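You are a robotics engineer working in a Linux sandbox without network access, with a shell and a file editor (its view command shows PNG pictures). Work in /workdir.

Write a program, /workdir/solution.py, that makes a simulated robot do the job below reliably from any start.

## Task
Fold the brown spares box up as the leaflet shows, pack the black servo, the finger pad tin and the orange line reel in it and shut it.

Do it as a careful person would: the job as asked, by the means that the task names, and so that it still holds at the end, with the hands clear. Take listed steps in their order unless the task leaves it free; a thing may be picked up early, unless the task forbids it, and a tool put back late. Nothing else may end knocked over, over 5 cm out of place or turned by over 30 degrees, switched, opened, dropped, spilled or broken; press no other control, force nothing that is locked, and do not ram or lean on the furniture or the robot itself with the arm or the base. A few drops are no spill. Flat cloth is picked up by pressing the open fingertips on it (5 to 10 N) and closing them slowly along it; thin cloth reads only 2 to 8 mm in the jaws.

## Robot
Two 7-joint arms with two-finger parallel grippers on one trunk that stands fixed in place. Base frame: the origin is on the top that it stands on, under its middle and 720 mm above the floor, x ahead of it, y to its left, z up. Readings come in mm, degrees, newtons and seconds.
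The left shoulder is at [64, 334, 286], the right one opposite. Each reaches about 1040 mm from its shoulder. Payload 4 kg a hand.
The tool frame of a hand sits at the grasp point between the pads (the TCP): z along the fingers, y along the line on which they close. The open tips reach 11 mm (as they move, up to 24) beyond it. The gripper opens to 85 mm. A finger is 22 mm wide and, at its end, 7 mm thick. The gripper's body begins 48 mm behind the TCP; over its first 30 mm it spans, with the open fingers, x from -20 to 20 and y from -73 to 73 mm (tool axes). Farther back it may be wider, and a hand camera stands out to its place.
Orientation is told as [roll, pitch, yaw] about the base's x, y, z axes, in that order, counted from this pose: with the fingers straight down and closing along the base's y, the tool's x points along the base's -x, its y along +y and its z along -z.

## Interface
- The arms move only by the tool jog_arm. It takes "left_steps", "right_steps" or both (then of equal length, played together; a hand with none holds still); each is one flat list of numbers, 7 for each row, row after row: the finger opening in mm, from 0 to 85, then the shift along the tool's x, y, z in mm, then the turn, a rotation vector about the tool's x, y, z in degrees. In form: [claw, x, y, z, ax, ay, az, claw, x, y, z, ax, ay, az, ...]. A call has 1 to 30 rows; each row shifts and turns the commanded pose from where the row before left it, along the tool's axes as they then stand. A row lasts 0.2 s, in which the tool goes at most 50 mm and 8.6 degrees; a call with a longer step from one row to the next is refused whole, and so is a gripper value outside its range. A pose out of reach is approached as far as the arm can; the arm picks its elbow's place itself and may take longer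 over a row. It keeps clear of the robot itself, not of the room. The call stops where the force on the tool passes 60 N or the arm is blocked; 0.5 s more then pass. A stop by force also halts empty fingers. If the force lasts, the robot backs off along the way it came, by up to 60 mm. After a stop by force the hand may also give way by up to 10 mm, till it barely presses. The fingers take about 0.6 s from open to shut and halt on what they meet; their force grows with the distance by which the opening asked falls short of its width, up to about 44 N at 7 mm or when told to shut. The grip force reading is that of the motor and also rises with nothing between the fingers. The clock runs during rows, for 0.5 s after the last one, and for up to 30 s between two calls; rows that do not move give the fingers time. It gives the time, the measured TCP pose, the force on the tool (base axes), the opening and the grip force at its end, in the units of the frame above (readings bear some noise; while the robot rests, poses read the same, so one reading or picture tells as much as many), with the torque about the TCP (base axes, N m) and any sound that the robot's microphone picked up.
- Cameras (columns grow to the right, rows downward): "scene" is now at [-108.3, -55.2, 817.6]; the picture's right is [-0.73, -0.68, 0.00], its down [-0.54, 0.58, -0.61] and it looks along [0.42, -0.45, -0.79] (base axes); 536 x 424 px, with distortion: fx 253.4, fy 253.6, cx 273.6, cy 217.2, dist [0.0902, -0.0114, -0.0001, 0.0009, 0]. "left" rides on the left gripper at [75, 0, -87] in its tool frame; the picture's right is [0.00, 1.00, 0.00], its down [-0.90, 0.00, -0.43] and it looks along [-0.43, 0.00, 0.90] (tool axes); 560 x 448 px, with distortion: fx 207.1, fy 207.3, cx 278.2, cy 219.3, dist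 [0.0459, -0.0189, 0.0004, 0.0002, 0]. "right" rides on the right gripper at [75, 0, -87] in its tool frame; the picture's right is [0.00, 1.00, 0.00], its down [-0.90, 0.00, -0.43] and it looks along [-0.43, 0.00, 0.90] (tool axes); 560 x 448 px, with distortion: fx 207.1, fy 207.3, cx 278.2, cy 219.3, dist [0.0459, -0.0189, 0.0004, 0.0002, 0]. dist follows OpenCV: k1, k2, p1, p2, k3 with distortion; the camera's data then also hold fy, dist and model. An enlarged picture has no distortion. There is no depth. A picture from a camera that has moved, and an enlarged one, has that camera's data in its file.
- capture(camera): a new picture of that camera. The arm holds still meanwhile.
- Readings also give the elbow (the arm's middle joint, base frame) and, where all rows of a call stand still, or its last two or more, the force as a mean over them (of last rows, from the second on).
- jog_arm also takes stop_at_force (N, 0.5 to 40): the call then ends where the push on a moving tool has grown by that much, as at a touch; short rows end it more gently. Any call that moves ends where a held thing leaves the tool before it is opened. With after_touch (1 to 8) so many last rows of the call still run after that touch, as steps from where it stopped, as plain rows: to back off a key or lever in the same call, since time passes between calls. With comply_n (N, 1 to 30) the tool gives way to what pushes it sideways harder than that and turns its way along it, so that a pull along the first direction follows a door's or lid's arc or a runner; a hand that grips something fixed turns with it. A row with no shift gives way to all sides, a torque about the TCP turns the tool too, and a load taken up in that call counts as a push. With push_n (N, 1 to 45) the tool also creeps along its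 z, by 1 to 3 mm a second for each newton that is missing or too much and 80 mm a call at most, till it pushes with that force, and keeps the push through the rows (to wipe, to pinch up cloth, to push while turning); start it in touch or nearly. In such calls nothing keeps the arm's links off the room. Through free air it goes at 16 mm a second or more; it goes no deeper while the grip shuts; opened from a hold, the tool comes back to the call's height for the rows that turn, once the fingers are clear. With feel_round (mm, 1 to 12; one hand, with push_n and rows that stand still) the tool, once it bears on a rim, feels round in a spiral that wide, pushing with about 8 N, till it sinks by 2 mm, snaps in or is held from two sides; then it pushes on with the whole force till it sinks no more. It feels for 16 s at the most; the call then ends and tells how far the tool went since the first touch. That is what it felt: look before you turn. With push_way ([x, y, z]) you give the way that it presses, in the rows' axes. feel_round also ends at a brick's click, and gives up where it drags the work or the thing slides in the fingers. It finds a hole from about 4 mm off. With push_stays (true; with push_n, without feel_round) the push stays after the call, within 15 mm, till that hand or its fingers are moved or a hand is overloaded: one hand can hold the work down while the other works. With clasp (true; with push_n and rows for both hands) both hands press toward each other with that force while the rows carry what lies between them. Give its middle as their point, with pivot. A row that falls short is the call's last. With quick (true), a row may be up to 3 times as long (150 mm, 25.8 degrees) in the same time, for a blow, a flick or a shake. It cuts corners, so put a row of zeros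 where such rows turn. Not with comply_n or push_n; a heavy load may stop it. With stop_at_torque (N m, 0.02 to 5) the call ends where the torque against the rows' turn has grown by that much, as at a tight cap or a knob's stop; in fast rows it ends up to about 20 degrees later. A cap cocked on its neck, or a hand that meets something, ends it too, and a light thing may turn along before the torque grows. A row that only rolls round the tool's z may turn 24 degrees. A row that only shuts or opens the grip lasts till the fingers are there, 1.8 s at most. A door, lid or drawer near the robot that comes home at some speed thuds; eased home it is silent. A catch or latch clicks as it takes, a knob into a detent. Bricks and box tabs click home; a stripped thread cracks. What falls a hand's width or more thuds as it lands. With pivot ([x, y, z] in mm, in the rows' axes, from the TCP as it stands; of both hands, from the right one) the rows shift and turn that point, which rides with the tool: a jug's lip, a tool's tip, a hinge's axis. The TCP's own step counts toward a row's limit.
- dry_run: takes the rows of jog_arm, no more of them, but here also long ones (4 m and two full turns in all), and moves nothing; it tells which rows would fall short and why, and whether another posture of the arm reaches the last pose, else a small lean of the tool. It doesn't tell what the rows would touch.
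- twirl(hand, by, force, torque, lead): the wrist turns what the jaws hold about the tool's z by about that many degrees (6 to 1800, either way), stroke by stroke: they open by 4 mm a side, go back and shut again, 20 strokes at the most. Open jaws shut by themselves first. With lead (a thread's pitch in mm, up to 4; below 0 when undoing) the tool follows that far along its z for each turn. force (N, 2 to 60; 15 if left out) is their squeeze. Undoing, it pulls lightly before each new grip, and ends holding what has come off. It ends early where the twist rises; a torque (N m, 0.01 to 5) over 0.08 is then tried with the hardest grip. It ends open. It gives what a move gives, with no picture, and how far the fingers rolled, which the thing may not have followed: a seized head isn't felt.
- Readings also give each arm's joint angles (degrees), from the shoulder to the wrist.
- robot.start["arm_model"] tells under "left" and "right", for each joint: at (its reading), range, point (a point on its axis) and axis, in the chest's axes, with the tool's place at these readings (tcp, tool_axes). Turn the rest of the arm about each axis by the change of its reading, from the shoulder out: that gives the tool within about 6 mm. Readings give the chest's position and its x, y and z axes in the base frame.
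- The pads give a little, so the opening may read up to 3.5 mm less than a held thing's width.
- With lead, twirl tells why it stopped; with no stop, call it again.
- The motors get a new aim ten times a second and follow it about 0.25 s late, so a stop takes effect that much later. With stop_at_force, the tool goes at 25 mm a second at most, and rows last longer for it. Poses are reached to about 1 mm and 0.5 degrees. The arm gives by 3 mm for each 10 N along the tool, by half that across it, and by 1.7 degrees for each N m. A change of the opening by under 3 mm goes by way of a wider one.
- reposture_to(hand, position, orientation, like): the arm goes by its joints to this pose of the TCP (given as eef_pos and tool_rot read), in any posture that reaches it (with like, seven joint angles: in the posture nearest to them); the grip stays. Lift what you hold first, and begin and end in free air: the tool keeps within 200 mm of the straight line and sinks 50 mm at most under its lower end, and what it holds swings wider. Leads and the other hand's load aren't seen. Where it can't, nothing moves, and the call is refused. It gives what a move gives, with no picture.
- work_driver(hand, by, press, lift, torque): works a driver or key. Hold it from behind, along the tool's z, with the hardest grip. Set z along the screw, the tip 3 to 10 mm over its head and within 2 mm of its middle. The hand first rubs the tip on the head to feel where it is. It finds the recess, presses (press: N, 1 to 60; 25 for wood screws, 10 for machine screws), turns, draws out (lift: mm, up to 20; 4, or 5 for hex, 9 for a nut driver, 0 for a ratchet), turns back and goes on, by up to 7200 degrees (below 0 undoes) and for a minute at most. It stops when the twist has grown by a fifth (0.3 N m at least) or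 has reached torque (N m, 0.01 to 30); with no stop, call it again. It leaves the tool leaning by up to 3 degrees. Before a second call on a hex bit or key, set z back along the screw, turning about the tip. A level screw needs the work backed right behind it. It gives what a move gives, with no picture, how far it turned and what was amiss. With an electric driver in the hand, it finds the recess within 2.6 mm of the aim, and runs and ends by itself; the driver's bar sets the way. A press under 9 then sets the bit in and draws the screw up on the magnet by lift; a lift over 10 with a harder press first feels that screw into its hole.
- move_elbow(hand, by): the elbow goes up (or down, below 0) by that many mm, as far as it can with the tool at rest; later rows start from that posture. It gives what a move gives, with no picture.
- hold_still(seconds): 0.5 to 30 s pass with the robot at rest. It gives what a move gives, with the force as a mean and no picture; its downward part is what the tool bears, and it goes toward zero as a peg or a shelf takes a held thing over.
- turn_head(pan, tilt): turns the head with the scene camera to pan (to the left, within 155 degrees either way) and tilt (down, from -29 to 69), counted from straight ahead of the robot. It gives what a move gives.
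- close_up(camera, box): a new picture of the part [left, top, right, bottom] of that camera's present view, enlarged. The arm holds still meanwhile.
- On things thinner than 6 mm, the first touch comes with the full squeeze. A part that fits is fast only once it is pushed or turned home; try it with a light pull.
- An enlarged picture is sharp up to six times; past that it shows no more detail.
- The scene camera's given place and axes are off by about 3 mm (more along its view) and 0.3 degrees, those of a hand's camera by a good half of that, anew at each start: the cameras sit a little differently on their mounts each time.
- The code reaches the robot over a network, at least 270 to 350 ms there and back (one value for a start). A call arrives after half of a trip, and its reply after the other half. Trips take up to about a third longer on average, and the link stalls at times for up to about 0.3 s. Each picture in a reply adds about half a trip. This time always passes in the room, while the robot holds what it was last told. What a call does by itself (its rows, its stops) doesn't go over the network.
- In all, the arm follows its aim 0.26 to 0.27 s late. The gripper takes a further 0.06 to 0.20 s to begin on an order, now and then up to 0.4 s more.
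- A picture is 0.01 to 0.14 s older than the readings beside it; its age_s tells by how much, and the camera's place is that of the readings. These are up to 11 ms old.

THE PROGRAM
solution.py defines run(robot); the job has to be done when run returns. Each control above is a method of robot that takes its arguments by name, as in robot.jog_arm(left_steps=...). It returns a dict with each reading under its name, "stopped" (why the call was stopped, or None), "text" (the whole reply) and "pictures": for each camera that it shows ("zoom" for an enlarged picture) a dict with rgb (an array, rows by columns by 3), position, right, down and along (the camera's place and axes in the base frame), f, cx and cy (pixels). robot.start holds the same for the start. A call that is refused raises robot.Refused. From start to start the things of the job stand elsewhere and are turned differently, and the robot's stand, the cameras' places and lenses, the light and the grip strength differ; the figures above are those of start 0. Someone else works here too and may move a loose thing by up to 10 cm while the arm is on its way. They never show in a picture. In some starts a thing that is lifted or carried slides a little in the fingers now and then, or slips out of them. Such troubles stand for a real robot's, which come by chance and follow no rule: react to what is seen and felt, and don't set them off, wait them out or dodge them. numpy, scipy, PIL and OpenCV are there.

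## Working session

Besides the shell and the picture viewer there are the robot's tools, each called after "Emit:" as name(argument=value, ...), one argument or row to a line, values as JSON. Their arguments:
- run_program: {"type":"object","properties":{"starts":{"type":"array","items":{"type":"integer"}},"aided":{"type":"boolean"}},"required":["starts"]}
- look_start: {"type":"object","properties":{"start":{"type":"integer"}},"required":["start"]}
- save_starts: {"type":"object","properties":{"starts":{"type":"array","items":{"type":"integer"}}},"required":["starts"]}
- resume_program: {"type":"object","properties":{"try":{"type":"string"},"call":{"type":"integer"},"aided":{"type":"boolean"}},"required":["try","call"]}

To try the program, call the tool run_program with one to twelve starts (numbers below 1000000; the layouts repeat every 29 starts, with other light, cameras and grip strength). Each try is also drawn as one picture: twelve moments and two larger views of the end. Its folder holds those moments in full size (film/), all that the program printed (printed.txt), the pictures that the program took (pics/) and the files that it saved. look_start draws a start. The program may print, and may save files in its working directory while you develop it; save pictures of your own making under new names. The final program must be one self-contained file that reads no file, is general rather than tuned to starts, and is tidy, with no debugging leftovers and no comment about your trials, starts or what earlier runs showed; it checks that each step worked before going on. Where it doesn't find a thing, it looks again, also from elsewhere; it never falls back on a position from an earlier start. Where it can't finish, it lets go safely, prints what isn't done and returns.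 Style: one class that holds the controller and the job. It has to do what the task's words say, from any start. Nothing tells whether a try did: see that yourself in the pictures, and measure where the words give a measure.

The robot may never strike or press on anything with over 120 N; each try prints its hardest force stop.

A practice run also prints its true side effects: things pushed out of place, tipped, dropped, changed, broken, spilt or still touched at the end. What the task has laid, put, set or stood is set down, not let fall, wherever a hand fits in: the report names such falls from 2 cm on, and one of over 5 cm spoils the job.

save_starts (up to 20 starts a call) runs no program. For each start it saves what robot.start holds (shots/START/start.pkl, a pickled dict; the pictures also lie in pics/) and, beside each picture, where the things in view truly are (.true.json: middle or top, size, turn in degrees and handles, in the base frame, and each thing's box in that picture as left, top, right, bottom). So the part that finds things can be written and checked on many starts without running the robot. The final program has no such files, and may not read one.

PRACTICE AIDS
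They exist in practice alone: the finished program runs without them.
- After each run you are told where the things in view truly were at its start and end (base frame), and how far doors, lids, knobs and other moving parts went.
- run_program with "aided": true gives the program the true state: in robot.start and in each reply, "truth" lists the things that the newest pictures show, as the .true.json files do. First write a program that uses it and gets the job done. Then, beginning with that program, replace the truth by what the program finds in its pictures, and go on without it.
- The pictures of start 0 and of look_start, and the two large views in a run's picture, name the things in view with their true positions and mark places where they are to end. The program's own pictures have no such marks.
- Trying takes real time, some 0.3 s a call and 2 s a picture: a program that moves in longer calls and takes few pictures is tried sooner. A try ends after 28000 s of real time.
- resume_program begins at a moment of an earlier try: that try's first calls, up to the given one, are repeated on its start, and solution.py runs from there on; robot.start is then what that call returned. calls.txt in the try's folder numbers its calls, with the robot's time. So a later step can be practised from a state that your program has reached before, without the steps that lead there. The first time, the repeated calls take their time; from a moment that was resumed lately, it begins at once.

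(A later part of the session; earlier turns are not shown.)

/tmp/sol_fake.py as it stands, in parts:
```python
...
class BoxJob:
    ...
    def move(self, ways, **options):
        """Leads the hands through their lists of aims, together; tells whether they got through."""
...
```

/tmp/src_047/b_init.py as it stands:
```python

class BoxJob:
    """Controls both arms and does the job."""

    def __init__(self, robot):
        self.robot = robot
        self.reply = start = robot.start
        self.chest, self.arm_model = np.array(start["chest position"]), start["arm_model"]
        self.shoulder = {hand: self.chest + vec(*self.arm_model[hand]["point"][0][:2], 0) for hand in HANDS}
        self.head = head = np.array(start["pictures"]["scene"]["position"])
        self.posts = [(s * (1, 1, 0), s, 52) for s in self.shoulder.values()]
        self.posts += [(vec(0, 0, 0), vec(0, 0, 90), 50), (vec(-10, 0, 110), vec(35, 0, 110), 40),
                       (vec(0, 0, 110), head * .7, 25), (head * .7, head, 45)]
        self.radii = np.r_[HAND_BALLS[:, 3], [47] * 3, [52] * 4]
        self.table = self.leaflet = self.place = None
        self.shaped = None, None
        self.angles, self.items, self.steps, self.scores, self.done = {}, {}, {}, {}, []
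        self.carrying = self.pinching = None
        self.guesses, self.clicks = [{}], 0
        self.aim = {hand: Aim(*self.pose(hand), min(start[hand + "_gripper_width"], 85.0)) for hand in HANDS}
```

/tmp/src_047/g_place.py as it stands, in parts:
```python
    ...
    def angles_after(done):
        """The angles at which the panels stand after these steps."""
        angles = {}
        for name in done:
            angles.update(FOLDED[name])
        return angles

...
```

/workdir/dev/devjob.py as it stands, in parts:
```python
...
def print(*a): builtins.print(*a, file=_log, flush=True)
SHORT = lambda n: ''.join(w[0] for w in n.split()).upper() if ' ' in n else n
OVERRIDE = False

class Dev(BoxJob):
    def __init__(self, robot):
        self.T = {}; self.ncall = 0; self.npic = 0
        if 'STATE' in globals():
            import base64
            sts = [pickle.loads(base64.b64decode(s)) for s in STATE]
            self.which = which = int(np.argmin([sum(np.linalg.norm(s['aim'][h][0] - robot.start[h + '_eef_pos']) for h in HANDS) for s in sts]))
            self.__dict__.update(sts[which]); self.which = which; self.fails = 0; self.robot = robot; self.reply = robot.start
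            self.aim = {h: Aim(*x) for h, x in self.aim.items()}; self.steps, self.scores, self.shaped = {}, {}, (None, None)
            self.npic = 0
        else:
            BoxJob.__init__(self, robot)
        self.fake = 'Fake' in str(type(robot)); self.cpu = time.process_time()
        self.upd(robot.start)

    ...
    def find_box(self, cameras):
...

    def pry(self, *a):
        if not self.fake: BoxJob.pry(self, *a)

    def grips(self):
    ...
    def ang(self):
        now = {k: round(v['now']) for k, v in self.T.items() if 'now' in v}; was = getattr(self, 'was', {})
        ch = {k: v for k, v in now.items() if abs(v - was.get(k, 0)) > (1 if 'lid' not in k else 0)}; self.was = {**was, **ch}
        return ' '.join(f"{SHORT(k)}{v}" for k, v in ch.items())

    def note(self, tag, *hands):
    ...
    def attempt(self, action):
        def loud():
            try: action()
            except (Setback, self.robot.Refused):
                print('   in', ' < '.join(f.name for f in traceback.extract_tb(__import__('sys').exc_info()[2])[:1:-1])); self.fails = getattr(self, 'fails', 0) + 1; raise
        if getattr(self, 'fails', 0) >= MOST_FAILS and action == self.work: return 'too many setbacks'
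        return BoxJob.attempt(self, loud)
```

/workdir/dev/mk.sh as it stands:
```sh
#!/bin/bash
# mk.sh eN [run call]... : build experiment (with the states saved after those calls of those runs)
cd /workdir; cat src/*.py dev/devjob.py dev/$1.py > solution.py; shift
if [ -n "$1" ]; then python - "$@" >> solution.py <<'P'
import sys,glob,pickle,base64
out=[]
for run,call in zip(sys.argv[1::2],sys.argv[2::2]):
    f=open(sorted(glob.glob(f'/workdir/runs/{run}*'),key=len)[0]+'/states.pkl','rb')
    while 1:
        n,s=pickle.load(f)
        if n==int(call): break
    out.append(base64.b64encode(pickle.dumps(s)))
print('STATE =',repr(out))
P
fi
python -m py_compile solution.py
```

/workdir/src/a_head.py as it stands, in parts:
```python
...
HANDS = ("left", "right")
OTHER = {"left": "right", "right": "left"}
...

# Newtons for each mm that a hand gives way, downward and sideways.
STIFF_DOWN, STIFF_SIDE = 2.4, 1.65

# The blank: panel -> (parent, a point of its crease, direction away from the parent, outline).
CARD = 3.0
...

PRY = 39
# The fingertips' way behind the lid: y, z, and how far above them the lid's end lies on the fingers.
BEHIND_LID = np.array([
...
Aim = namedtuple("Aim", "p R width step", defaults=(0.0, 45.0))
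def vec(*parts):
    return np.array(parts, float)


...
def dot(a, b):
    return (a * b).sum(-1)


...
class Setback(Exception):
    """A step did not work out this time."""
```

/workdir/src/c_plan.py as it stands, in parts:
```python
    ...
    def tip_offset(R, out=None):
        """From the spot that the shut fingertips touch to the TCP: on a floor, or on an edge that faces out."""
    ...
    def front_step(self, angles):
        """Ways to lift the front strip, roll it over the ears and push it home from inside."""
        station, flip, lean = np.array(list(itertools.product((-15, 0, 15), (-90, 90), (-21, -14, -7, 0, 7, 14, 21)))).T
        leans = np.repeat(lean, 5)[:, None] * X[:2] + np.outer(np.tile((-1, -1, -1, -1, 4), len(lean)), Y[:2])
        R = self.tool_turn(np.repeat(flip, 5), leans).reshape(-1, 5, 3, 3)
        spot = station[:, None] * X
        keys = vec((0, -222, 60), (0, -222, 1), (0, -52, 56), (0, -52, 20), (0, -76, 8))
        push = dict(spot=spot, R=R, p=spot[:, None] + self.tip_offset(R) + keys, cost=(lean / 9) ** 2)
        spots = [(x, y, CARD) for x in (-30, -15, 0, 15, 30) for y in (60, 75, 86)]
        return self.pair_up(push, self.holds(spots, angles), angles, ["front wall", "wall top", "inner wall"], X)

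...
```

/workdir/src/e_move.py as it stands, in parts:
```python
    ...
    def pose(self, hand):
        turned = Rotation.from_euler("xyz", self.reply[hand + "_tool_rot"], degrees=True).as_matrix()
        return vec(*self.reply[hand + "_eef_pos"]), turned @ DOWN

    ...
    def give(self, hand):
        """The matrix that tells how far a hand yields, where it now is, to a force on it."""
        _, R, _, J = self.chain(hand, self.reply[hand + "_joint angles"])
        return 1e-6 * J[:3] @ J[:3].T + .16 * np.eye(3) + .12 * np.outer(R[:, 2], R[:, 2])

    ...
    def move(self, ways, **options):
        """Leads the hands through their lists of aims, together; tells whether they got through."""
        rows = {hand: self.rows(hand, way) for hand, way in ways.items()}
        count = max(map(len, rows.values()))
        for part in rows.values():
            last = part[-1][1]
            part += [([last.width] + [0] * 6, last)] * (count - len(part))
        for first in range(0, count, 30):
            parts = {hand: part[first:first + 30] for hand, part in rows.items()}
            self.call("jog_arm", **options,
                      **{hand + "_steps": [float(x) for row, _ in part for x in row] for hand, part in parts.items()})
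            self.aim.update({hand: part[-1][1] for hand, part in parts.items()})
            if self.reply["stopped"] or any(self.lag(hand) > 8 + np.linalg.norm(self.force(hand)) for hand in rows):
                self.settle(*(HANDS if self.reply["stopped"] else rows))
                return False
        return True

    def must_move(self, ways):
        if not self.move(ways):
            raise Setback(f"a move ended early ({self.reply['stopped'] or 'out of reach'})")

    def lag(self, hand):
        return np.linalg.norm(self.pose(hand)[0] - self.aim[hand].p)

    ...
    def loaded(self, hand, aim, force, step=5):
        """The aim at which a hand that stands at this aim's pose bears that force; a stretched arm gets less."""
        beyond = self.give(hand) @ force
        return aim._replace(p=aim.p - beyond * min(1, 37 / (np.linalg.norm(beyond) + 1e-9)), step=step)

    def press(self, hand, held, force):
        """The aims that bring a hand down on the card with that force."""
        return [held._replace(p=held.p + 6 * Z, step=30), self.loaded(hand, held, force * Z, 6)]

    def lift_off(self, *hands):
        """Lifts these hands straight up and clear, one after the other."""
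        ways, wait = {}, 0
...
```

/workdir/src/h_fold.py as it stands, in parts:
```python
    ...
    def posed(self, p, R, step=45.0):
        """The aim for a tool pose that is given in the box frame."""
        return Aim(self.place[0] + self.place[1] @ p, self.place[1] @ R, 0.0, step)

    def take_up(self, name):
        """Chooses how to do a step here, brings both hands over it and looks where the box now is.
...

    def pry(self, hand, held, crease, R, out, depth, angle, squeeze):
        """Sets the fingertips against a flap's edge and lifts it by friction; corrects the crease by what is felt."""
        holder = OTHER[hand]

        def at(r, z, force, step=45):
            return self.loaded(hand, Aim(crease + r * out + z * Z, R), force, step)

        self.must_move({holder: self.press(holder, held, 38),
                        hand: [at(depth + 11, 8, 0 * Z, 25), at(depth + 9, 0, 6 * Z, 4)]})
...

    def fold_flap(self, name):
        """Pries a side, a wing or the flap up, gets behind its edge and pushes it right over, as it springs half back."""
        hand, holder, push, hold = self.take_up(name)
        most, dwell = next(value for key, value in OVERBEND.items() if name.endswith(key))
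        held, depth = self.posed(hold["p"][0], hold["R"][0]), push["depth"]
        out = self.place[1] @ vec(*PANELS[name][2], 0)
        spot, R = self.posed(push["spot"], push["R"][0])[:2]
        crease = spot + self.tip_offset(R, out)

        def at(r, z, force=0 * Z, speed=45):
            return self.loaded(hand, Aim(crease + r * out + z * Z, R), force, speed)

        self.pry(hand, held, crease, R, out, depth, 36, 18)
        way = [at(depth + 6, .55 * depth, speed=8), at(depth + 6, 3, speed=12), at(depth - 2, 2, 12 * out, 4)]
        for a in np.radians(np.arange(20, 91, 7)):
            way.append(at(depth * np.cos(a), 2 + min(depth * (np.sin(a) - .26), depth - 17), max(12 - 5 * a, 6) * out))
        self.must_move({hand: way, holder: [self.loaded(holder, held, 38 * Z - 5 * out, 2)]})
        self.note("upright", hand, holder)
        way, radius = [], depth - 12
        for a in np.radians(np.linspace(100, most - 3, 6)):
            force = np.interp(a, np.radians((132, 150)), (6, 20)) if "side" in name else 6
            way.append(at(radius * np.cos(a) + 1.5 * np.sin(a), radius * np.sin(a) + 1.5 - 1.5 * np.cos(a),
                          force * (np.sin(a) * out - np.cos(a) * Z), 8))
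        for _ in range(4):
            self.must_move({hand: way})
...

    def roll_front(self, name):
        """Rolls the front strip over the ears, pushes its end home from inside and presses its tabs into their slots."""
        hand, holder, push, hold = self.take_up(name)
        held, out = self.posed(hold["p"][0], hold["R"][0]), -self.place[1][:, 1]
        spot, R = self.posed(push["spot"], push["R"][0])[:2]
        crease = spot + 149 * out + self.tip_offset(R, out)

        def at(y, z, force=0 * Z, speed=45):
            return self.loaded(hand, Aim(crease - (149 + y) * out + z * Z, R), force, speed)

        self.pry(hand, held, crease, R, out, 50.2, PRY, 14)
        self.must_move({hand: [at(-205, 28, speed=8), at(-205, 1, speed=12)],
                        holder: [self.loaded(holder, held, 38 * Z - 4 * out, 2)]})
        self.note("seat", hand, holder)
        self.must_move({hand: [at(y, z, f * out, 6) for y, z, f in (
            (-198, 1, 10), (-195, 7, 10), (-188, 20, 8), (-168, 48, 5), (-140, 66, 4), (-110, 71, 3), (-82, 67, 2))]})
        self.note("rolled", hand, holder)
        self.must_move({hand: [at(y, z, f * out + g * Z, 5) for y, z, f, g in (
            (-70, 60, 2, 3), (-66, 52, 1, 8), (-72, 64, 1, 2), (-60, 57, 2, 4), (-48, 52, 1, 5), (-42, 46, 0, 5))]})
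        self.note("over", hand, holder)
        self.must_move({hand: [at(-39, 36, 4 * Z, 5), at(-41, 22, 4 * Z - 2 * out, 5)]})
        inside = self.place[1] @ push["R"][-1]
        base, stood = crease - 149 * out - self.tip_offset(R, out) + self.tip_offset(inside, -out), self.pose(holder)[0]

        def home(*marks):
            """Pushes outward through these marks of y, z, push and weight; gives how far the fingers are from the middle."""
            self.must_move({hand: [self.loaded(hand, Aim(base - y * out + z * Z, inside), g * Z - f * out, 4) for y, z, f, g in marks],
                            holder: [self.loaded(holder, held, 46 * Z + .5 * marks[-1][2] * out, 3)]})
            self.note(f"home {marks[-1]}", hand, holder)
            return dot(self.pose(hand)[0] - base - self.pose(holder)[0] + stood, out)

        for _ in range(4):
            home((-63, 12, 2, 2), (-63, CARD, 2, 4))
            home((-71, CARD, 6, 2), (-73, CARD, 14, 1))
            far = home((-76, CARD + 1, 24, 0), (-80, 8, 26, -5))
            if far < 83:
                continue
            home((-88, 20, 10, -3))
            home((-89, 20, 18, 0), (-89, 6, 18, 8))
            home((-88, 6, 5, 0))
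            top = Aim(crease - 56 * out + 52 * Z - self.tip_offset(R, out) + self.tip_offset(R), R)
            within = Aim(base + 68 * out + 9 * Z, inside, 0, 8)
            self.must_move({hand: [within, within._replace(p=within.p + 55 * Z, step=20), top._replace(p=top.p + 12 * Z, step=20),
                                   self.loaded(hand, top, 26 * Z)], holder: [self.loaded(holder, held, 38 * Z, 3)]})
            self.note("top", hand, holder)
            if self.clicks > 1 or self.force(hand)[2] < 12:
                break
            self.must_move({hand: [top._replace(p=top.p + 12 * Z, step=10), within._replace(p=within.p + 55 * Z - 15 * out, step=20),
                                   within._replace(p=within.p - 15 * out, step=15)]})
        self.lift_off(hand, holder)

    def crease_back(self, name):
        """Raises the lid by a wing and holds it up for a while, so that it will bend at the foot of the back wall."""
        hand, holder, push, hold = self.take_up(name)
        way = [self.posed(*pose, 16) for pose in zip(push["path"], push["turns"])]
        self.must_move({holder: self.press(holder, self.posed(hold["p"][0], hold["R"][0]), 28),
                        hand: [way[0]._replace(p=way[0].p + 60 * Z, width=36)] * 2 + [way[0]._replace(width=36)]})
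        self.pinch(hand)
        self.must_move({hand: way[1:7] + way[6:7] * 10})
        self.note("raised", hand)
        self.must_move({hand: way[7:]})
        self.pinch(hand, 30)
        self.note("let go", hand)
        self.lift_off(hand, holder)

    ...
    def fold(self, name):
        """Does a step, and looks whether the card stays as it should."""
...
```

```bash
cd /workdir; python - <<'P'
import re
p='src/h_fold.py'; s=open(p).read()
a=s.index('    def pry(self'); b=s.index('    def fold_flap')
s=s[:a]+'''    def feel_edge(self, hand, held, edge, R, out, squeeze, room=9):
        """Sets the fingertips on the table and pushes them against the card; gives how far its edge is from where it was thought."""
        holder, found = OTHER[hand], np.zeros(3)

        def at(r, force, step):
            return self.loaded(hand, Aim(edge + found + r * out, R), force, step)

        self.must_move({holder: self.press(holder, held, 38), hand: [Aim(edge + (room + 2) * out + 8 * Z, R, 0, 25), at(room, 6 * Z, 4)]})
        for _ in range(3):
            if self.force(hand)[2] > 3:
                break
            found[2] -= 2
            self.must_move({hand: [at(room, 6 * Z, 4)]})
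        self.note("down", hand, holder)
        level = self.pose(hand)[0][2] - edge[2]
        brace = self.loaded(holder, held, 38 * Z - .6 * squeeze * out, 3)
        for _ in range(3):
            self.must_move({hand: [at(0, 5 * Z + out, 4), at(0, 4 * Z + squeeze * out, 3)], holder: [self.aim[holder]] * 3 + [brace]})
            self.note("push", hand, holder)
            found += dot(self.pose(hand)[0] - edge - found, out) * out
            if dot(self.force(hand), out) > .55 * squeeze:
                return vec(*found[:2], level)
        raise Setback("the card's edge was not felt")

    def pry(self, hand, held, crease, R, out, depth, angle, squeeze):
        """Lifts a flap by friction on its edge; gives its crease as it was felt."""
        crease, way = crease + self.feel_edge(hand, held, crease + depth * out, R, out, squeeze), []
        for a in np.radians(np.arange(0, angle + 1, 3)):
            radial, across = np.cos(a) * out + np.sin(a) * Z, np.sin(a) * out - np.cos(a) * Z
            way.append(self.loaded(hand, Aim(crease + depth * radial, R), squeeze * radial + min(24 * a, 5) * across, 45))
        self.must_move({hand: way})
        self.note("pried", hand, OTHER[hand])
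        return crease

'''+s[b:]
s=s.replace('''        crease = spot + self.tip_offset(R, out)

        def at(r, z, force=0 * Z, speed=45):
            return self.loaded(hand, Aim(crease + r * out + z * Z, R), force, speed)

        self.pry(hand, held, crease, R, out, depth, 36, 18)
''','''        crease = self.pry(hand, held, spot + self.tip_offset(R, out), R, out, depth, 36, 18)

        def at(r, z, force=0 * Z, speed=45):
            return self.loaded(hand, Aim(crease + r * out + z * Z, R), force, speed)

''')
a=s.index('    def roll_front'); b=s.index('    def crease_back')
s=s[:a]+'''    def roll_front(self, name):
        """Rolls the front strip over the ears, or raises it again if it has sprung back, and locks it."""
        hand, holder, push, hold = self.take_up(name)
        held, out = self.posed(hold["p"][0], hold["R"][0]), -self.place[1][:, 1]
        spot, R = self.posed(push["spot"], push["R"][0])[:2]
        middle = spot + self.tip_offset(R, out)

        def along(marks, speed):
            return [self.loaded(hand, Aim(middle - y * out + z * Z, R), f * out + g * Z, speed) for y, z, f, g in marks]

        if self.angles.get(name, 0) < 20:
            middle = self.pry(hand, held, middle + 149 * out, R, out, 50.2, PRY, 14) - 149 * out
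            self.must_move({hand: along([(-205, 24, 0, 0), (-205, 1, 0, 0)], 10),
                            holder: [self.loaded(holder, held, 38 * Z - 4 * out, 2)]})
            self.note("seat", hand, holder)
            self.must_move({hand: along(ROLL_UP, 6)})
            self.note("rolled", hand, holder)
            self.must_move({hand: along(ROLL_OVER, 5)})
        else:
            middle = middle + self.feel_edge(hand, held, middle + 98 * out, R, out, 14, 60)
            self.must_move({hand: along(ROLL_AGAIN[:4], 5), holder: [self.loaded(holder, held, 38 * Z - 4 * out, 2)]})
            self.note("again", hand, holder)
            self.must_move({hand: along(ROLL_AGAIN[4:], 5)})
        self.note("over", hand, holder)
        self.must_move({hand: along(ROLL_DOWN, 5)})
        self.lock_front(hand, held, middle - self.tip_offset(R, out), self.place[1] @ push["R"][-1])
        self.lift_off(hand, holder)

    def lock_front(self, hand, held, middle, R):
        """Pushes the inner wall home along the floor and presses on the wall's top till the tabs click into their slots."""
        holder, out = OTHER[hand], -self.place[1][:, 1]
        stood, most = self.pose(holder)[0], min(46, 36 / self.give(holder)[2, 2])

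        def at(y, z, force=0 * Z, speed=4):
            return self.loaded(hand, Aim(middle + self.tip_offset(R, -out) - y * out + z * Z, R), force, speed)

        def push(force, *way):
            """Follows a way with the other hand braced against that force; gives how far the fingers are from the middle."""
            self.must_move({hand: way, holder: [self.loaded(holder, held, most * Z + .45 * force * out, 3)]})
            self.note(f"home {force}", hand, holder)
            return dot(self.pose(hand)[0] - at(0, 0).p - self.pose(holder)[0] + stood, out)

        for _ in range(3):
            far = push(2, at(-63, 12, 2 * Z - 2 * out), at(-66, CARD + 1, -2 * out))
            for force in (12, 18, 24, 28, 30):
                far = push(force, at(-far - 2, CARD + 1, -force * out, 3))
                if far > 86 and force > 12:
                    break
            far = push(18, at(-far, 14, -14 * out), at(-far, CARD + 1, 3 * Z - 14 * out))
            far = push(4, at(-far, CARD + 1, -4 * out))
            above = Aim(middle + (far + 5) * out + 52 * Z + self.tip_offset(R), R)
            self.must_move({hand: [at(20 - far, 8, speed=8), at(20 - far, 66, speed=20), above._replace(p=above.p + 14 * Z, step=20),
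                                   self.loaded(hand, above, 28 * Z)], holder: [self.loaded(holder, held, 30 * Z, 3)]})
            self.note("top", hand, holder)
            if self.clicks > 1 or self.force(hand)[2] < 12:
                return
            self.must_move({hand: [above._replace(p=above.p + 14 * Z, step=10), at(-55, 66, speed=20), at(-55, 12, speed=15)]})

'''+s[b:]
open(p,'w').write(s)
p='src/a_head.py'; s=open(p).read()
s=s.replace('''PRY = 39
''','''PRY = 34
# The fingertips' ways over the front strip: y, z, and the forces that they bear outward and upward.
ROLL_UP = ((-198, 1, 10, 0), (-195, 7, 10, 0), (-188, 20, 8, 0), (-168, 48, 5, 0), (-140, 66, 4, 0), (-110, 71, 3, 0), (-82, 67, 2, 0))
ROLL_OVER = ((-70, 60, 2, 3), (-66, 52, 1, 8), (-72, 64, 1, 2), (-60, 57, 2, 4), (-48, 52, 1, 5), (-42, 46, 0, 5))
ROLL_AGAIN = ((-101, 6, 3, 0), (-101, 48, 3, 0), (-97, 54, 3, 2), (-88, 55, 3, 6), (-68, 54, 3, 6), (-48, 52, 1, 5), (-42, 46, 0, 5))
ROLL_DOWN = ((-39, 36, 0, 4), (-41, 22, -2, 4))

''')
open(p,'w').write(s)
p='src/e_move.py'; s=open(p).read()
s=s.replace('''any(self.lag(hand) > 8 + np.linalg.norm(self.force(hand)) for hand in rows):''','''any(self.lag(hand) > 12 + 2 * np.linalg.norm(self.force(hand)) for hand in rows):''')
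open(p,'w').write(s)
p='src/c_plan.py'; s=open(p).read()
s=s.replace('''for x in (-30, -15, 0, 15, 30) for y in (60, 75, 86)]''','''for x in (-30, -15, 0, 15, 30) for y in (50, 65, 80)]''')
open(p,'w').write(s)
p='dev/devjob.py'; s=open(p).read()
s=s.replace('''    def pry(self, *a):
        if not self.fake: BoxJob.pry(self, *a)
''','''    def feel_edge(self, *a):
        return np.zeros(3) if self.fake else BoxJob.feel_edge(self, *a)
''')
open(p,'w').write(s)
P
cat > dev/e22.py <<'P'


def run(robot):
    j = Dev(robot)
    j.done.append('left back ear'); j.done = list(dict.fromkeys(j.done)); j.guesses = [j.angles_after(j.done)]
    try:
        for _ in range(2):
            if not j.attempt(lambda: j.fold('front wall')): break
            j.attempt(j.let_go); j.attempt(lambda: j.find_box(HANDS))
    except Exception:
        print(traceback.format_exc())
    print('END', j.reply['time'], j.done[-1:], j.ang())
P
cat > dev/lg.sh <<'P'
#!/bin/bash
# lg.sh RUN [pattern]: compact log
sed -e 's/ [lr] tip\[[^]]*\]//2; s/ \([lr]\) tip\[\([^]]*\)\]/ \1[\2]/g; s/  */ /g; s/\[ /[/g; s/ \]/]/g' /workdir/runs/$1*/log.txt | cut -c1-190
P
chmod +x dev/lg.sh; bash dev/mk.sh e22 047_start15 166 047_start3 154
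```

```text
(no output)
```

Emit:
resume_program(
  try="047_start15",
  call=166,
  aided=true,
)

```text
start 15: the program ran to its end; ended at 411 s after 0 calls; force stops 0; side effects: none; picture: runs/050_start15/film.png
truly, at the start (base frame, mm): brown spares box middle [242.0, -196.0, 2.0], turned 78.0 degrees; black servo middle [244.0, -458.0, 10.0], turned -44.0 degrees; brown spares box inside top [240.0, -196.0, 3.0], turned 78.0 degrees; finger pad tin middle [419.0, -571.0, 10.0], turned 59.0 degrees; orange line reel middle [443.0, -476.0, 10.0], turned 94.0 degrees; leaflet middle [425.0, 27.0, 133.0], turned -45.0 degrees; brown spares box right front ear middle [386.0, -108.0, 2.0], turned to -0.0 degrees (shut 90.0, open 0.0); brown spares box right side middle [266.0, -82.0, 2.0], turned to 0.0 degrees (shut 90.0, open 0.0); brown spares box inner wall middle [415.0, -233.0, 2.0], turned to 0.0 degrees (shut 90.0, open 0.0); brown spares box wall top middle [388.0, -227.0, 2.0], turned to -0.0 degrees (shut 90.0, open 0.0); brown spares box left front ear middle [337.0, -335.0, 2.0], turned to -0.0 degrees (shut 90.0, open 0.0); brown spares box front wall middle [360.0, -221.0, 2.0], turned to -0.0 degrees (shut 90.0, open 0.0); brown spares box right back ear middle [148.0, -57.0, 2.0], turned to 0.0 degrees (shut 90.0, open 0.0); brown spares box left side middle [218.0, -310.0, 2.0], turned to 0.0 degrees (shut 90.0, open 0.0); brown spares box back wall middle [123.0, -171.0, 2.0], turned to -0.0 degrees (shut 90.0, open 0.0); brown spares box right lid wing middle [29.0, -42.0, 2.0], turned to 0.0 degrees (shut 90.0, open 0.0)
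truly, at the end (base frame, mm): brown spares box middle [518.0, -360.0, 2.0], turned 82.0 degrees; black servo middle [457.0, -668.0, 10.0], turned -32.0 degrees; brown spares box inside top [517.0, -360.0, 3.0], turned 82.0 degrees; finger pad tin middle [372.0, -610.0, 10.0], turned 58.0 degrees; brown spares box left back ear middle [412.0, -417.0, 32.0], turned to 82.4 degrees (shut 90.0, open 0.0); brown spares box right side middle [532.0, -268.0, 26.0], turned to 85.7 degrees (shut 90.0, open 0.0); brown spares box right front ear middle [624.0, -310.0, 28.0], turned to 81.1 degrees (shut 90.0, open 0.0); brown spares box left side middle [504.0, -457.0, 25.0], turned to 74.5 degrees (shut 90.0, open 0.0); brown spares box back wall middle [398.0, -342.0, 2.0], turned to 0.0 degrees (shut 90.0, open 0.0); brown spares box right back ear middle [432.0, -281.0, 28.0], turned to 83.0 degrees (shut 90.0, open 0.0); brown spares box front wall middle [638.0, -378.0, 2.0], turned to 0.0 degrees (shut 90.0, open 0.0); brown spares box left front ear middle [603.0, -443.0, 33.0], turned to 83.9 degrees (shut 90.0, open 0.0); brown spares box wall top middle [666.0, -382.0, 2.0], turned to 0.0 degrees (shut 90.0, open 0.0); brown spares box left lid wing middle [265.0, -430.0, 2.0], turned to 0.1 degrees (shut 90.0, open 0.0); brown spares box inner wall middle [693.0, -386.0, 2.0], turned to 0.0 degrees (shut 90.0, open 0.0); brown spares box lid middle [283.0, -326.0, 2.0], turned to -0.0 degrees (shut 90.0, open 0.0)
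truly, parts that move: brown spares box right front ear turns from 90 (shut) to 0 (open) degrees: -0 at the start, -0 to 81.1 on the way, 81.1 at the end; brown spares box right side turns from 90 (shut) to 0 (open) degrees: 0 at the start, 0 to 85.7 on the way, 85.7 at the end; brown spares box inner wall turns from 90 (shut) to 0 (open) degrees: 0 at the start, 0 to 0 on the way, 0 at the end; brown spares box wall top turns from 90 (shut) to 0 (open) degrees: -0 at the start, -0 to -0 on the way, 0 at the end; brown spares box left front ear turns from 90 (shut) to 0 (open) degrees: -0 at the start, -0 to 83.9 on the way, 83.9 at the end; brown spares box front wall turns from 90 (shut) to 0 (open) degrees: -0 at the start, -0 to -0 on the way, 0 at the end; brown spares box right back ear turns from 90 (shut) to 0 (open) degrees: 0 at the start, 0 to 83 on the way, 83 at the end; brown spares box left side turns from 90 (shut) to 0 (open) degrees: 0 at the start, 0 to 74.5 on the way, 74.5 at the end
```

```bash
cd /workdir; dev/lg.sh 050
```

```text
Traceback (most recent call last):
 File "solution.py", line 1876, in run
 if not j.attempt(lambda: j.fold('front wall')): break
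 ~~~~~~~~~^^^^^^^^^^^^^^^^^^^^^^^^^^^^^^
 File "solution.py", line 1867, in attempt
 if getattr(self, 'fails', 0) >= MOST_FAILS and action == self.work: return 'too many setbacks'
 ^^^^^^^^^^
NameError: name 'MOST_FAILS' is not defined

END 411.1 ['left back ear'] RFE81 LS74 LBE82
```

```bash
cd /workdir; sed -i 's/^OVERRIDE = False/OVERRIDE = False; MOST_FAILS = 4/' dev/devjob.py; bash dev/mk.sh e21; cp solution.py /tmp/sol_fake.py; SOL=/tmp/sol_fake.py timeout 500 python dev/fake.py "[15]" | tail -3; bash dev/mk.sh e22 047_start15 166 047_start3 154; python -m pyflakes solution.py 2>/dev/null | head
```

```text
== 15 end 518.6000000000003 ['lid'] setbacks 0
```

Emit:
resume_program(
  try="047_start15",
  call=166,
  aided=true,
)

```text
start 15: the program ran to its end; ended at 524 s after 41 calls; force stops 1, the hardest at 66 N; side effects: none; picture: runs/051_start15/film.png
truly, at the start (base frame, mm): brown spares box middle [242.0, -196.0, 2.0], turned 78.0 degrees; black servo middle [244.0, -458.0, 10.0], turned -44.0 degrees; brown spares box inside top [240.0, -196.0, 3.0], turned 78.0 degrees; finger pad tin middle [419.0, -571.0, 10.0], turned 59.0 degrees; orange line reel middle [443.0, -476.0, 10.0], turned 94.0 degrees; leaflet middle [425.0, 27.0, 133.0], turned -45.0 degrees; brown spares box right front ear middle [386.0, -108.0, 2.0], turned to -0.0 degrees (shut 90.0, open 0.0); brown spares box right side middle [266.0, -82.0, 2.0], turned to 0.0 degrees (shut 90.0, open 0.0); brown spares box inner wall middle [415.0, -233.0, 2.0], turned to 0.0 degrees (shut 90.0, open 0.0); brown spares box wall top middle [388.0, -227.0, 2.0], turned to -0.0 degrees (shut 90.0, open 0.0); brown spares box left front ear middle [337.0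, -335.0, 2.0], turned to -0.0 degrees (shut 90.0, open 0.0); brown spares box front wall middle [360.0, -221.0, 2.0], turned to -0.0 degrees (shut 90.0, open 0.0); brown spares box right back ear middle [148.0, -57.0, 2.0], turned to 0.0 degrees (shut 90.0, open 0.0); brown spares box left side middle [218.0, -310.0, 2.0], turned to 0.0 degrees (shut 90.0, open 0.0); brown spares box back wall middle [123.0, -171.0, 2.0], turned to -0.0 degrees (shut 90.0, open 0.0); brown spares box right lid wing middle [29.0, -42.0, 2.0], turned to 0.0 degrees (shut 90.0, open 0.0)
truly, at the end (base frame, mm): brown spares box middle [491.0, -355.0, 2.0], turned 81.0 degrees; black servo middle [457.0, -668.0, 10.0], turned -32.0 degrees; brown spares box inside top [489.0, -355.0, 3.0], turned 81.0 degrees; finger pad tin middle [372.0, -610.0, 10.0], turned 58.0 degrees; orange line reel middle [582.0, -670.0, 10.0], turned 95.0 degrees; brown spares box inner wall middle [619.0, -374.0, 64.0], turned to 9.3 degrees (shut 90.0, open 0.0); brown spares box wall top middle [623.0, -375.0, 37.0], turned to 51.0 degrees (shut 90.0, open 0.0); brown spares box left back ear middle [385.0, -407.0, 29.0], turned to 82.1 degrees (shut 90.0, open 0.0); brown spares box right back ear middle [405.0, -275.0, 28.0], turned to 82.8 degrees (shut 90.0, open 0.0); brown spares box back wall middle [371.0, -337.0, 2.0], turned to 0.0 degrees (shut 90.0, open 0.0); brown spares box front wall middle [605.0, -372.0, 18.0], turned to 40.4 degrees (shut 90.0, open 0.0); brown spares box left front ear middle [576.0, -434.0, 29.0], turned to 84.3 degrees (shut 90.0, open 0.0); brown spares box right front ear middle [596.0, -306.0, 28.0], turned to 83.5 degrees (shut 90.0, open 0.0); brown spares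 box left side middle [477.0, -448.0, 26.0], turned to 84.0 degrees (shut 90.0, open 0.0); brown spares box right side middle [505.0, -263.0, 26.0], turned to 85.9 degrees (shut 90.0, open 0.0); brown spares box lid middle [256.0, -320.0, 2.0], turned to -0.0 degrees (shut 90.0, open 0.0)
truly, parts that move: brown spares box right front ear turns from 90 (shut) to 0 (open) degrees: -0 at the start, -0 to 102.8 on the way, 83.5 at the end; brown spares box right side turns from 90 (shut) to 0 (open) degrees: 0 at the start, 0 to 90.1 on the way, 85.9 at the end; brown spares box inner wall turns from 90 (shut) to 0 (open) degrees: 0 at the start, 0 to 15.6 on the way, 9.3 at the end; brown spares box wall top turns from 90 (shut) to 0 (open) degrees: -0 at the start, -0 to 96.4 on the way, 51 at the end; brown spares box left front ear turns from 90 (shut) to 0 (open) degrees: -0 at the start, -0 to 121.2 on the way, 84.3 at the end; brown spares box front wall turns from 90 (shut) to 0 (open) degrees: -0 at the start, -0.1 to 82.1 on the way, 40.4 at the end; brown spares box right back ear turns from 90 (shut) to 0 (open) degrees: 0 at the start, 0 to 83 on the way, 82.8 at the end; brown spares box left side turns from 90 (shut) to 0 (open) degrees: 0 at the start, 0 to 90.2 on the way, 84 at the end
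```

```bash
cd /workdir; dev/lg.sh 051
```

```text
170 419 box [434.6 -348.4 82.1] moved 48.1 err [0.1 0.3] 0.1 
175 429 box [436.1 -348.4 81.6] moved 2.1 err [-0.4 -1.2] -0.4 
175 429 STEP FW 12 right at [-3. -222.] -90 [-7, -1] hold [7. 67.] 179 [17, 5]
176 435 . down: r[0.7 -219.8 0.2] e[1 -2 4] F[0 1 4] e[-7 -5 34] F[7 6 33] | RFE81 LS74 LBE82 
177 437 . push: r[0.3 -209.1 0.2] e[0 -7 7] F[1 -10 3] e[-11 0 34] F[2 11 33] | 
178 441 . pried: r[0.4 -201.7 28.7] e[0 -9 8] F[-1 -13 4] e[-11 0 34] F[2 10 32] | IW15 WT15 FW2 
179 443 . seat: r[0.5 -214.9 2.2] e[1 -1 1] F[1 0 0] e[-10 -3 34] F[1 6 29] | IW0 WT1 FW0 
180 450 . rolled: r[1.6 -90.9 66.9] e[2 0 0] F[0 0 0] e[-10 -3 34] F[3 4 30] | IW8 WT35 FW10 
181 455 . over: r[0.9 -51. 42.5] e[1 -1 0] F[-1 0 0] e[-10 -3 34] F[3 6 29] | 
183 459 . home 2: r[2.2 -55.9 4.9] e[2 -1 0] F[0 0 -1] e[-8 -7 33] F[1 1 28] | 
184 461 . home 12: r[1.1 -66.7 7.7] e[2 -1 0] F[1 -1 0] e[-7 -10 33] F[2 -1 27] | 
185 463 . home 18: r[0.9 -80.1 8.4] e[2 0 -1] F[0 0 1] e[-6 -12 32] F[2 -3 26] | 
186 465 . home 18: r[0.9 -88.8 5.6] e[2 -1 -1] F[0 0 0] e[-6 -12 32] F[2 -3 27] | 
187 466 . home 4: r[0.9 -91.9 5.6] e[1 0 0] F[0 0 1] e[-8 -8 33] F[0 0 29] | 
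188 470 . top: r[1.5 -100.3 34.6] e[2 0 0] F[0 0 1] e[-8 -6 30] F[1 2 25] | 
191 474 box [431.6 -347.4 81.7] moved 4.6 err [-0.9 3.2] -0.3 FW18/10 WT16/35
191 474 . done front wall: | 
 in fold
191 474 . setback: the front wall did not stay folded: | 
193 474 box [429.1 -346.9 81.7] moved 2.5 err [-0.7 5.8] -0.3 FW22/10 WT13/35
198 498 box [431.1 -344.4 81.6] moved 3.2 err [1.8 4.1] -0.4 FW26/10 WT5/35
198 498 STEP FW 16 right at [-15. -222.] -90 [0, -1] hold [-6. 87.] -3 [23, 16]
199 504 . down: r[-13.2 -171. -0.] e[2 -3 5] F[1 -5 5] e[-7 -5 33] F[9 7 31] | IW10 WT40 FW0 | box [-1. 23.] -0.6 
200 509 . push: r[-14.1 -126.2 13.5] e[1 -25 20] F[-1 -30 17] e[-12 2 32] F[4 12 31] | WT61 FW33 | box [-2. 24.] -0.6 
201 514 . again: r[-13.2 -113. 52.9] e[2 -2 3] F[1 -3 1] e[-10 -2 32] F[2 6 30] | IW13 WT63 FW42 | box [-2. 24.] -0.6 
202 517 . over: r[-13.4 -70.1 54.3] e[2 -2 12] F[-1 -1 16] e[-10 -2 32] F[2 5 30] | RFE103 IW16 WT77 LFE121 FW82 LS82 | box [-2. 24.] -0.6 
204 STOP jog_arm stopped in row 4 (right hand): the force on the tool passed its limit at 66 N (the readings are from after the
 in must_move < push < lock_front < roll_front < fold
204 520 . setback: a move ended early (stopped in row 4 (right hand): the force on the tool passed its limit at 66 N (the readings are from after the stop); the commanded pose is now the mea
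207 522 box [411.6 -340.4 81.4] moved 19.9 err [3. -4.2] 0.4 WT35/51 IW35/9
END 522.5 ['left back ear'] RFE84 RS86 IW9 WT51 LFE84 FW40 LS84
```

```bash
cd /workdir; python - <<'P'
p='src/h_fold.py'; s=open(p).read()
a=s.index('        if self.angles.get(name, 0) < 20:'); b=s.index('        self.lock_front(hand')
s=s[:a]+'''        if self.angles.get(name, 0) + self.angles.get("wall top", 0) < 20:
            middle = self.pry(hand, held, middle + 149 * out, R, out, 50.2, PRY, 14) - 149 * out
            self.must_move({hand: along(ROLL_START, 6), holder: [self.loaded(holder, held, 38 * Z - 5 * out, 2)]})
            self.note("lifted", hand, holder)
        else:
            self.must_move({holder: self.press(holder, held, 38)})
        way = along(ROLL_AGAIN if self.rolled else ROLL_OVER, 6)
        self.must_move({hand: [way[0]._replace(step=12)] + way[1:6]})
        self.note("upright", hand, holder)
        self.must_move({hand: way[6:-4]})
        self.note("rolled", hand, holder)
        self.must_move({hand: way[-4:]})
        self.note("over", hand, holder)
        if not self.move({hand: along(ROLL_DOWN, 5)}, stop_at_force=25):
            raise Setback("the inner wall did not go down")
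'''+s[b:]
s=s.replace('''                if far > 86 and force > 12:
                    break
''','''                self.rolled = self.rolled or dot(self.force(hand), out) < -8
                if far > 86 and force > 12:
                    break
''')
open(p,'w').write(s)
p='src/a_head.py'; s=open(p).read()
a=s.index('PRY = 34'); b=s.index('# The fingertips\' way behind')
s=s[:a]+'''PRY = 38
# The fingertips' ways over the front strip: y, z, and the forces that they bear outward and upward.
# The first lifts it lightly, so that it breaks at the crease nearer to the front wall and its tabs will reach the floor.
ROLL_START = ((-206, 24, 0, 0), (-206, 0, 0, 4), (-199, 0, 12, 3), (-198, 6, 10, -3), (-195, 15, 8, -3), (-188, 27, 5, -2),
              (-178, 36, 4, -1), (-168, 41, 3, 0))
ROLL_OVER = ((-208, 36, 0, 0), (-206, 3, 0, 0), (-195, 3, 6, 0), (-188, 13, 8, 0), (-172, 23, 6, 0), (-146, 34, 5, 0), (-137, 48, 5, 0),
             (-124, 58, 4, 0), (-108, 64, 3, 1), (-92, 66, 2, 2), (-76, 64, 1, 2), (-60, 59, 1, 3), (-48, 53, 1, 4), (-42, 46, 0, 5))
ROLL_AGAIN = ((-175, 50, 0, 0), (-160, 25, 0, 0), (-130, 30, 2, 0), (-115, 38, 3, 0), (-103, 46, 3, 0), (-101, 51, 3, 0), (-96, 55, 3, 2),
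              (-88, 56, 3, 5), (-76, 55, 3, 5), (-62, 54, 2, 5), (-48, 52, 1, 5), (-42, 46, 0, 5))
ROLL_DOWN = ((-39, 36, 0, 4), (-41, 22, -2, 4), (-42, 12, -2, 2))

'''+s[b:]
open(p,'w').write(s)
p='src/b_init.py'; s=open(p).read()
s=s.replace("self.guesses, self.clicks = [{}], 0","self.guesses, self.clicks, self.rolled = [{}], 0, False")
open(p,'w').write(s)
p='src/h_fold.py'; s=open(p).read()
s=s.replace("far = push(2, at(-63, 12, 2 * Z - 2 * out), at(-66, CARD + 1, -2 * out))","far = push(2, at(-66, CARD + 1, -2 * out))")
open(p,'w').write(s)
p='dev/devjob.py'; s=open(p).read()
s=s.replace("self.which = which; self.fails = 0;","self.which = which; self.fails = 0; self.__dict__.setdefault('rolled', False);")
open(p,'w').write(s)
P
grep -n "stop_at_force\|'stopped'" dev/fake.py | head -3; bash dev/mk.sh e21; cp solution.py /tmp/sol_fake.py; SOL=/tmp/sol_fake.py timeout 500 python dev/fake.py "[15]" | tail -3; bash dev/mk.sh e22 047_start15 166 047_start3 154
```

```text
== 15 end 519.9000000000003 ['lid'] setbacks 0
```

Emit:
resume_program(
  try="047_start15",
  call=166,
  aided=true,
)

```text
start 15: the program ran to its end; ended at 507 s after 37 calls; force stops 0; side effects: none; picture: runs/052_start15/film.png
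truly, at the start (base frame, mm): brown spares box middle [242.0, -196.0, 2.0], turned 78.0 degrees; black servo middle [244.0, -458.0, 10.0], turned -44.0 degrees; brown spares box inside top [240.0, -196.0, 3.0], turned 78.0 degrees; finger pad tin middle [419.0, -571.0, 10.0], turned 59.0 degrees; orange line reel middle [443.0, -476.0, 10.0], turned 94.0 degrees; leaflet middle [425.0, 27.0, 133.0], turned -45.0 degrees; brown spares box right front ear middle [386.0, -108.0, 2.0], turned to -0.0 degrees (shut 90.0, open 0.0); brown spares box right side middle [266.0, -82.0, 2.0], turned to 0.0 degrees (shut 90.0, open 0.0); brown spares box inner wall middle [415.0, -233.0, 2.0], turned to 0.0 degrees (shut 90.0, open 0.0); brown spares box wall top middle [388.0, -227.0, 2.0], turned to -0.0 degrees (shut 90.0, open 0.0); brown spares box left front ear middle [337.0, -335.0, 2.0], turned to -0.0 degrees (shut 90.0, open 0.0); brown spares box front wall middle [360.0, -221.0, 2.0], turned to -0.0 degrees (shut 90.0, open 0.0); brown spares box right back ear middle [148.0, -57.0, 2.0], turned to 0.0 degrees (shut 90.0, open 0.0); brown spares box left side middle [218.0, -310.0, 2.0], turned to 0.0 degrees (shut 90.0, open 0.0); brown spares box back wall middle [123.0, -171.0, 2.0], turned to -0.0 degrees (shut 90.0, open 0.0); brown spares box right lid wing middle [29.0, -42.0, 2.0], turned to 0.0 degrees (shut 90.0, open 0.0)
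truly, at the end (base frame, mm): brown spares box middle [529.0, -364.0, 2.0], turned 82.0 degrees; black servo middle [457.0, -668.0, 10.0], turned -32.0 degrees; brown spares box inside top [528.0, -364.0, 3.0], turned 82.0 degrees; finger pad tin middle [372.0, -610.0, 10.0], turned 58.0 degrees; orange line reel middle [582.0, -670.0, 10.0], turned 95.0 degrees; brown spares box inner wall middle [641.0, -380.0, 65.0], turned to 39.4 degrees (shut 90.0, open 0.0); brown spares box right back ear middle [443.0, -285.0, 28.0], turned to 82.8 degrees (shut 90.0, open 0.0); brown spares box wall top middle [656.0, -382.0, 43.0], turned to 37.7 degrees (shut 90.0, open 0.0); brown spares box front wall middle [641.0, -380.0, 21.0], turned to 51.1 degrees (shut 90.0, open 0.0); brown spares box left back ear middle [424.0, -417.0, 29.0], turned to 82.2 degrees (shut 90.0, open 0.0); brown spares box right front ear middle [634.0, -314.0, 28.0], turned to 84.0 degrees (shut 90.0, open 0.0); brown spares box back wall middle [409.0, -347.0, 2.0], turned to 0.0 degrees (shut 90.0, open 0.0); brown spares box left front ear middle [616.0, -442.0, 29.0], turned to 84.3 degrees (shut 90.0, open 0.0); brown spares box right side middle [542.0, -272.0, 26.0], turned to 85.9 degrees (shut 90.0, open 0.0); brown spares box left side middle [516.0, -457.0, 26.0], turned to 84.0 degrees (shut 90.0, open 0.0); brown spares box lid middle [294.0, -331.0, 2.0], turned to -0.0 degrees (shut 90.0, open 0.0)
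truly, parts that move: brown spares box right front ear turns from 90 (shut) to 0 (open) degrees: -0 at the start, -0 to 119.2 on the way, 84 at the end; brown spares box right side turns from 90 (shut) to 0 (open) degrees: 0 at the start, 0 to 87.8 on the way, 85.9 at the end; brown spares box inner wall turns from 90 (shut) to 0 (open) degrees: 0 at the start, 0 to 74.3 on the way, 39.4 at the end; brown spares box wall top turns from 90 (shut) to 0 (open) degrees: -0 at the start, -0 to 72.8 on the way, 37.7 at the end; brown spares box left front ear turns from 90 (shut) to 0 (open) degrees: -0 at the start, -0 to 113.5 on the way, 84.3 at the end; brown spares box front wall turns from 90 (shut) to 0 (open) degrees: -0 at the start, -0 to 93.1 on the way, 51.1 at the end; brown spares box right back ear turns from 90 (shut) to 0 (open) degrees: 0 at the start, 0 to 83 on the way, 82.8 at the end; brown spares box left side turns from 90 (shut) to 0 (open) degrees: 0 at the start, 0 to 87.7 on the way, 84 at the end
```

```bash
cd /workdir; dev/lg.sh 052
```

```text
170 418 box [434.6 -347.9 81.9] moved 47.5 err [0.4 0.3] -0.1 
175 429 box [436.1 -348.9 81.6] moved 2.1 err [-0.9 -1.3] -0.4 
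175 429 STEP FW 12 right at [-3. -222.] -90 [-7, -1] hold [7. 67.] 179 [17, 5]
176 435 . down: r[0.9 -219.8 -0.3] e[1 -2 4] F[-1 0 4] e[-7 -4 34] F[8 7 33] | RFE81 LS74 LBE82 
177 437 . push: r[0.7 -208.8 0.3] e[0 -6 7] F[1 -9 4] e[-11 1 34] F[2 10 31] | 
178 440 . pried: r[0.7 -199.5 29.7] e[0 -9 8] F[-1 -15 5] e[-11 1 34] F[2 11 30] | IW18 WT17 
179 446 . lifted: r[0.5 -179.6 43.7] e[0 -4 4] F[0 -4 2] e[-10 -2 34] F[3 8 31] | IW22 WT40 FW5 
180 452 . upright: r[0.3 -157.3 35.5] e[0 -4 3] F[0 -6 2] e[-10 -3 34] F[2 6 30] | IW19 WT61 FW12 
181 455 . rolled: r[0.1 -101.5 65.7] e[0 -2 2] F[0 -2 2] e[-10 -3 34] F[2 6 30] | RFE87 RS83 IW14 WT53 FW75 
182 458 . over: r[0.8 -59.9 55.6] e[1 -9 14] F[-1 -11 17] e[-10 -3 34] F[2 7 30] | RFE119 IW34 LFE113 FW93 LS82 
183 STOP jog_arm stopped in row 5 (right hand): the force on the tool changed by as much as was asked; the commanded pose now l
 in roll_front < fold
183 460 . setback: the inner wall did not go down: | RFE105 IW31 WT58 LFE105 LS84 
186 463 box [426.1 -347.9 81.6] moved 10.0 err [-0.3 8.9] -0.4 FW41/50 WT17/30 IW38/14
190 474 box [443.1 -350.4 81.4] moved 17.2 err [-0.6 -8.3] -0.6 IW26/14
194 480 box [435.6 -348.9 81.7] moved 7.7 err [0.2 -0.7] -0.3 FW42/50 IW34/14
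194 480 STEP FW 12 right at [0. -222.] -90 [0, -1] hold [7. 67.] 179 [17, 5]
196 492 . upright: r[-0.4 -155.6 30.3] e[-1 -1 -3] F[-1 1 1] e[-8 -7 34] F[8 6 35] | RFE83 IW14 WT30 LFE84 FW50 
197 496 . rolled: r[-0.1 -103.2 62.7] e[0 -1 -1] F[-2 -1 2] e[-8 -7 34] F[7 4 36] | RFE89 LFE89 FW86 
198 499 . over: r[1.6 -63.1 54.] e[2 -10 12] F[1 -9 17] e[-8 -7 34] F[6 4 35] | RFE98 IW36 WT55 LFE98 FW91 
200 STOP jog_arm stopped in row 2 (left hand): the arm was blocked; the commanded pose is now the measured one
 in must_move < push < lock_front < roll_front < fold
200 503 . setback: a move ended early (stopped in row 2 (left hand): the arm was blocked; the commanded pose is now the measured one): | RFE89 RS88 IW68 WT64 LFE89 FW85 LS88 | box [-2. -10.]
203 505 box [441.1 -352.9 81.9] moved 6.8 err [-1.2 4.6] -0.1 
END 505.4 ['left back ear'] RFE84 RS86 IW39 WT38 LFE84 FW51 LS84
```

```bash
cd /workdir; python - <<'P'
p='src/a_head.py'; s=open(p).read()
a=s.index('ROLL_OVER ='); b=s.index('ROLL_AGAIN')
s=s[:a]+'''ROLL_OVER = ((-208, 36, 0, 0), (-206, 3, 0, 0), (-195, 3, 6, 0), (-188, 13, 8, 0), (-146, 42, 5, 0), (-124, 46, 4, 2), (-121, 56, 4, 0),
             (-110, 63, 3, 1), (-92, 66, 2, 2), (-76, 63, 2, 2), (-62, 57, 2, 3), (-49, 53, 2, 4), (-42, 46, 1, 5))
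'''+s[b:]
open(p,'w').write(s)
p='src/h_fold.py'; s=open(p).read()
s=s.replace('''            self.must_move({hand: way, holder: [self.loaded(holder, held, most * Z + .45 * force * out, 3)]})
''','''            self.must_move({hand: way, holder: [self.bear(holder, 44 * Z + .45 * force * out)]})
''')
s=s.replace('''        stood, most = self.pose(holder)[0], min(46, 36 / self.give(holder)[2, 2])
''','''        stood = self.pose(holder)[0]
''')
s=s.replace("holder: [self.loaded(holder, held, 30 * Z, 3)]})","holder: [self.bear(holder, 30 * Z)]})")
s=s.replace("def lock_front(self, hand, held, middle, R):","def lock_front(self, hand, middle, R):").replace("self.lock_front(hand, held, middle","self.lock_front(hand, middle")
s=s.replace("holder: [self.loaded(holder, held, 38 * Z - 5 * out, 2)]})\n            self.note(\"lifted\"","holder: [self.bear(holder, 38 * Z - 5 * out)]})\n            self.note(\"lifted\"")
s=s.replace("self.must_move({hand: way, holder: [self.loaded(holder, held, 38 * Z - 5 * out, 2)]})","self.must_move({hand: way, holder: [self.bear(holder, 38 * Z - 5 * out)]})")
s=s.replace("brace = self.loaded(holder, held, 38 * Z - .6 * squeeze * out, 3)","brace = self.bear(holder, 38 * Z - .6 * squeeze * out)")
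open(p,'w').write(s)
p='src/e_move.py'; s=open(p).read()
s=s.replace('''        beyond = self.give(hand) @ force
        return aim._replace(p=aim.p - beyond * min(1, 37 / (np.linalg.norm(beyond) + 1e-9)), step=step)
''','''        beyond = self.give(hand) @ force
        return aim._replace(p=aim.p - beyond * min(1, MOST_GIVE / (np.linalg.norm(beyond) + 1e-9)), step=step)

    def bear(self, hand, force):
        """The aim at which a hand that presses on the card comes to bear that force, or as much of it as its arm can."""
        give, p = self.give(hand), self.pose(hand)[0]
        beyond = p - self.aim[hand].p - give @ self.force(hand) + np.outer(np.linspace(1, .4, 25), give @ force)
        return self.aim[hand]._replace(p=p - beyond[np.argmax(np.linalg.norm(beyond, axis=1) < MOST_GIVE)], step=3)
''')
open(p,'w').write(s)
p='src/a_head.py'; s=open(p).read()
s=s.replace('''# Newtons for each mm that a hand gives way, downward and sideways.
STIFF_DOWN, STIFF_SIDE = 2.4, 1.65
''','''# How far a hand may be held back from its aim before its arm counts as blocked.
MOST_GIVE = 36.0
''')
open(p,'w').write(s)
P
grep -n "STIFF_" src/*.py dev/fake.py dev/devjob.py; bash dev/mk.sh e21; cp solution.py /tmp/sol_fake.py; SOL=/tmp/sol_fake.py timeout 500 python dev/fake.py "[15]" | tail -3; bash dev/mk.sh e22 047_start15 166 047_start3 154
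```

```text
== 15 end 495.90000000000026 ['lid'] setbacks 0
```

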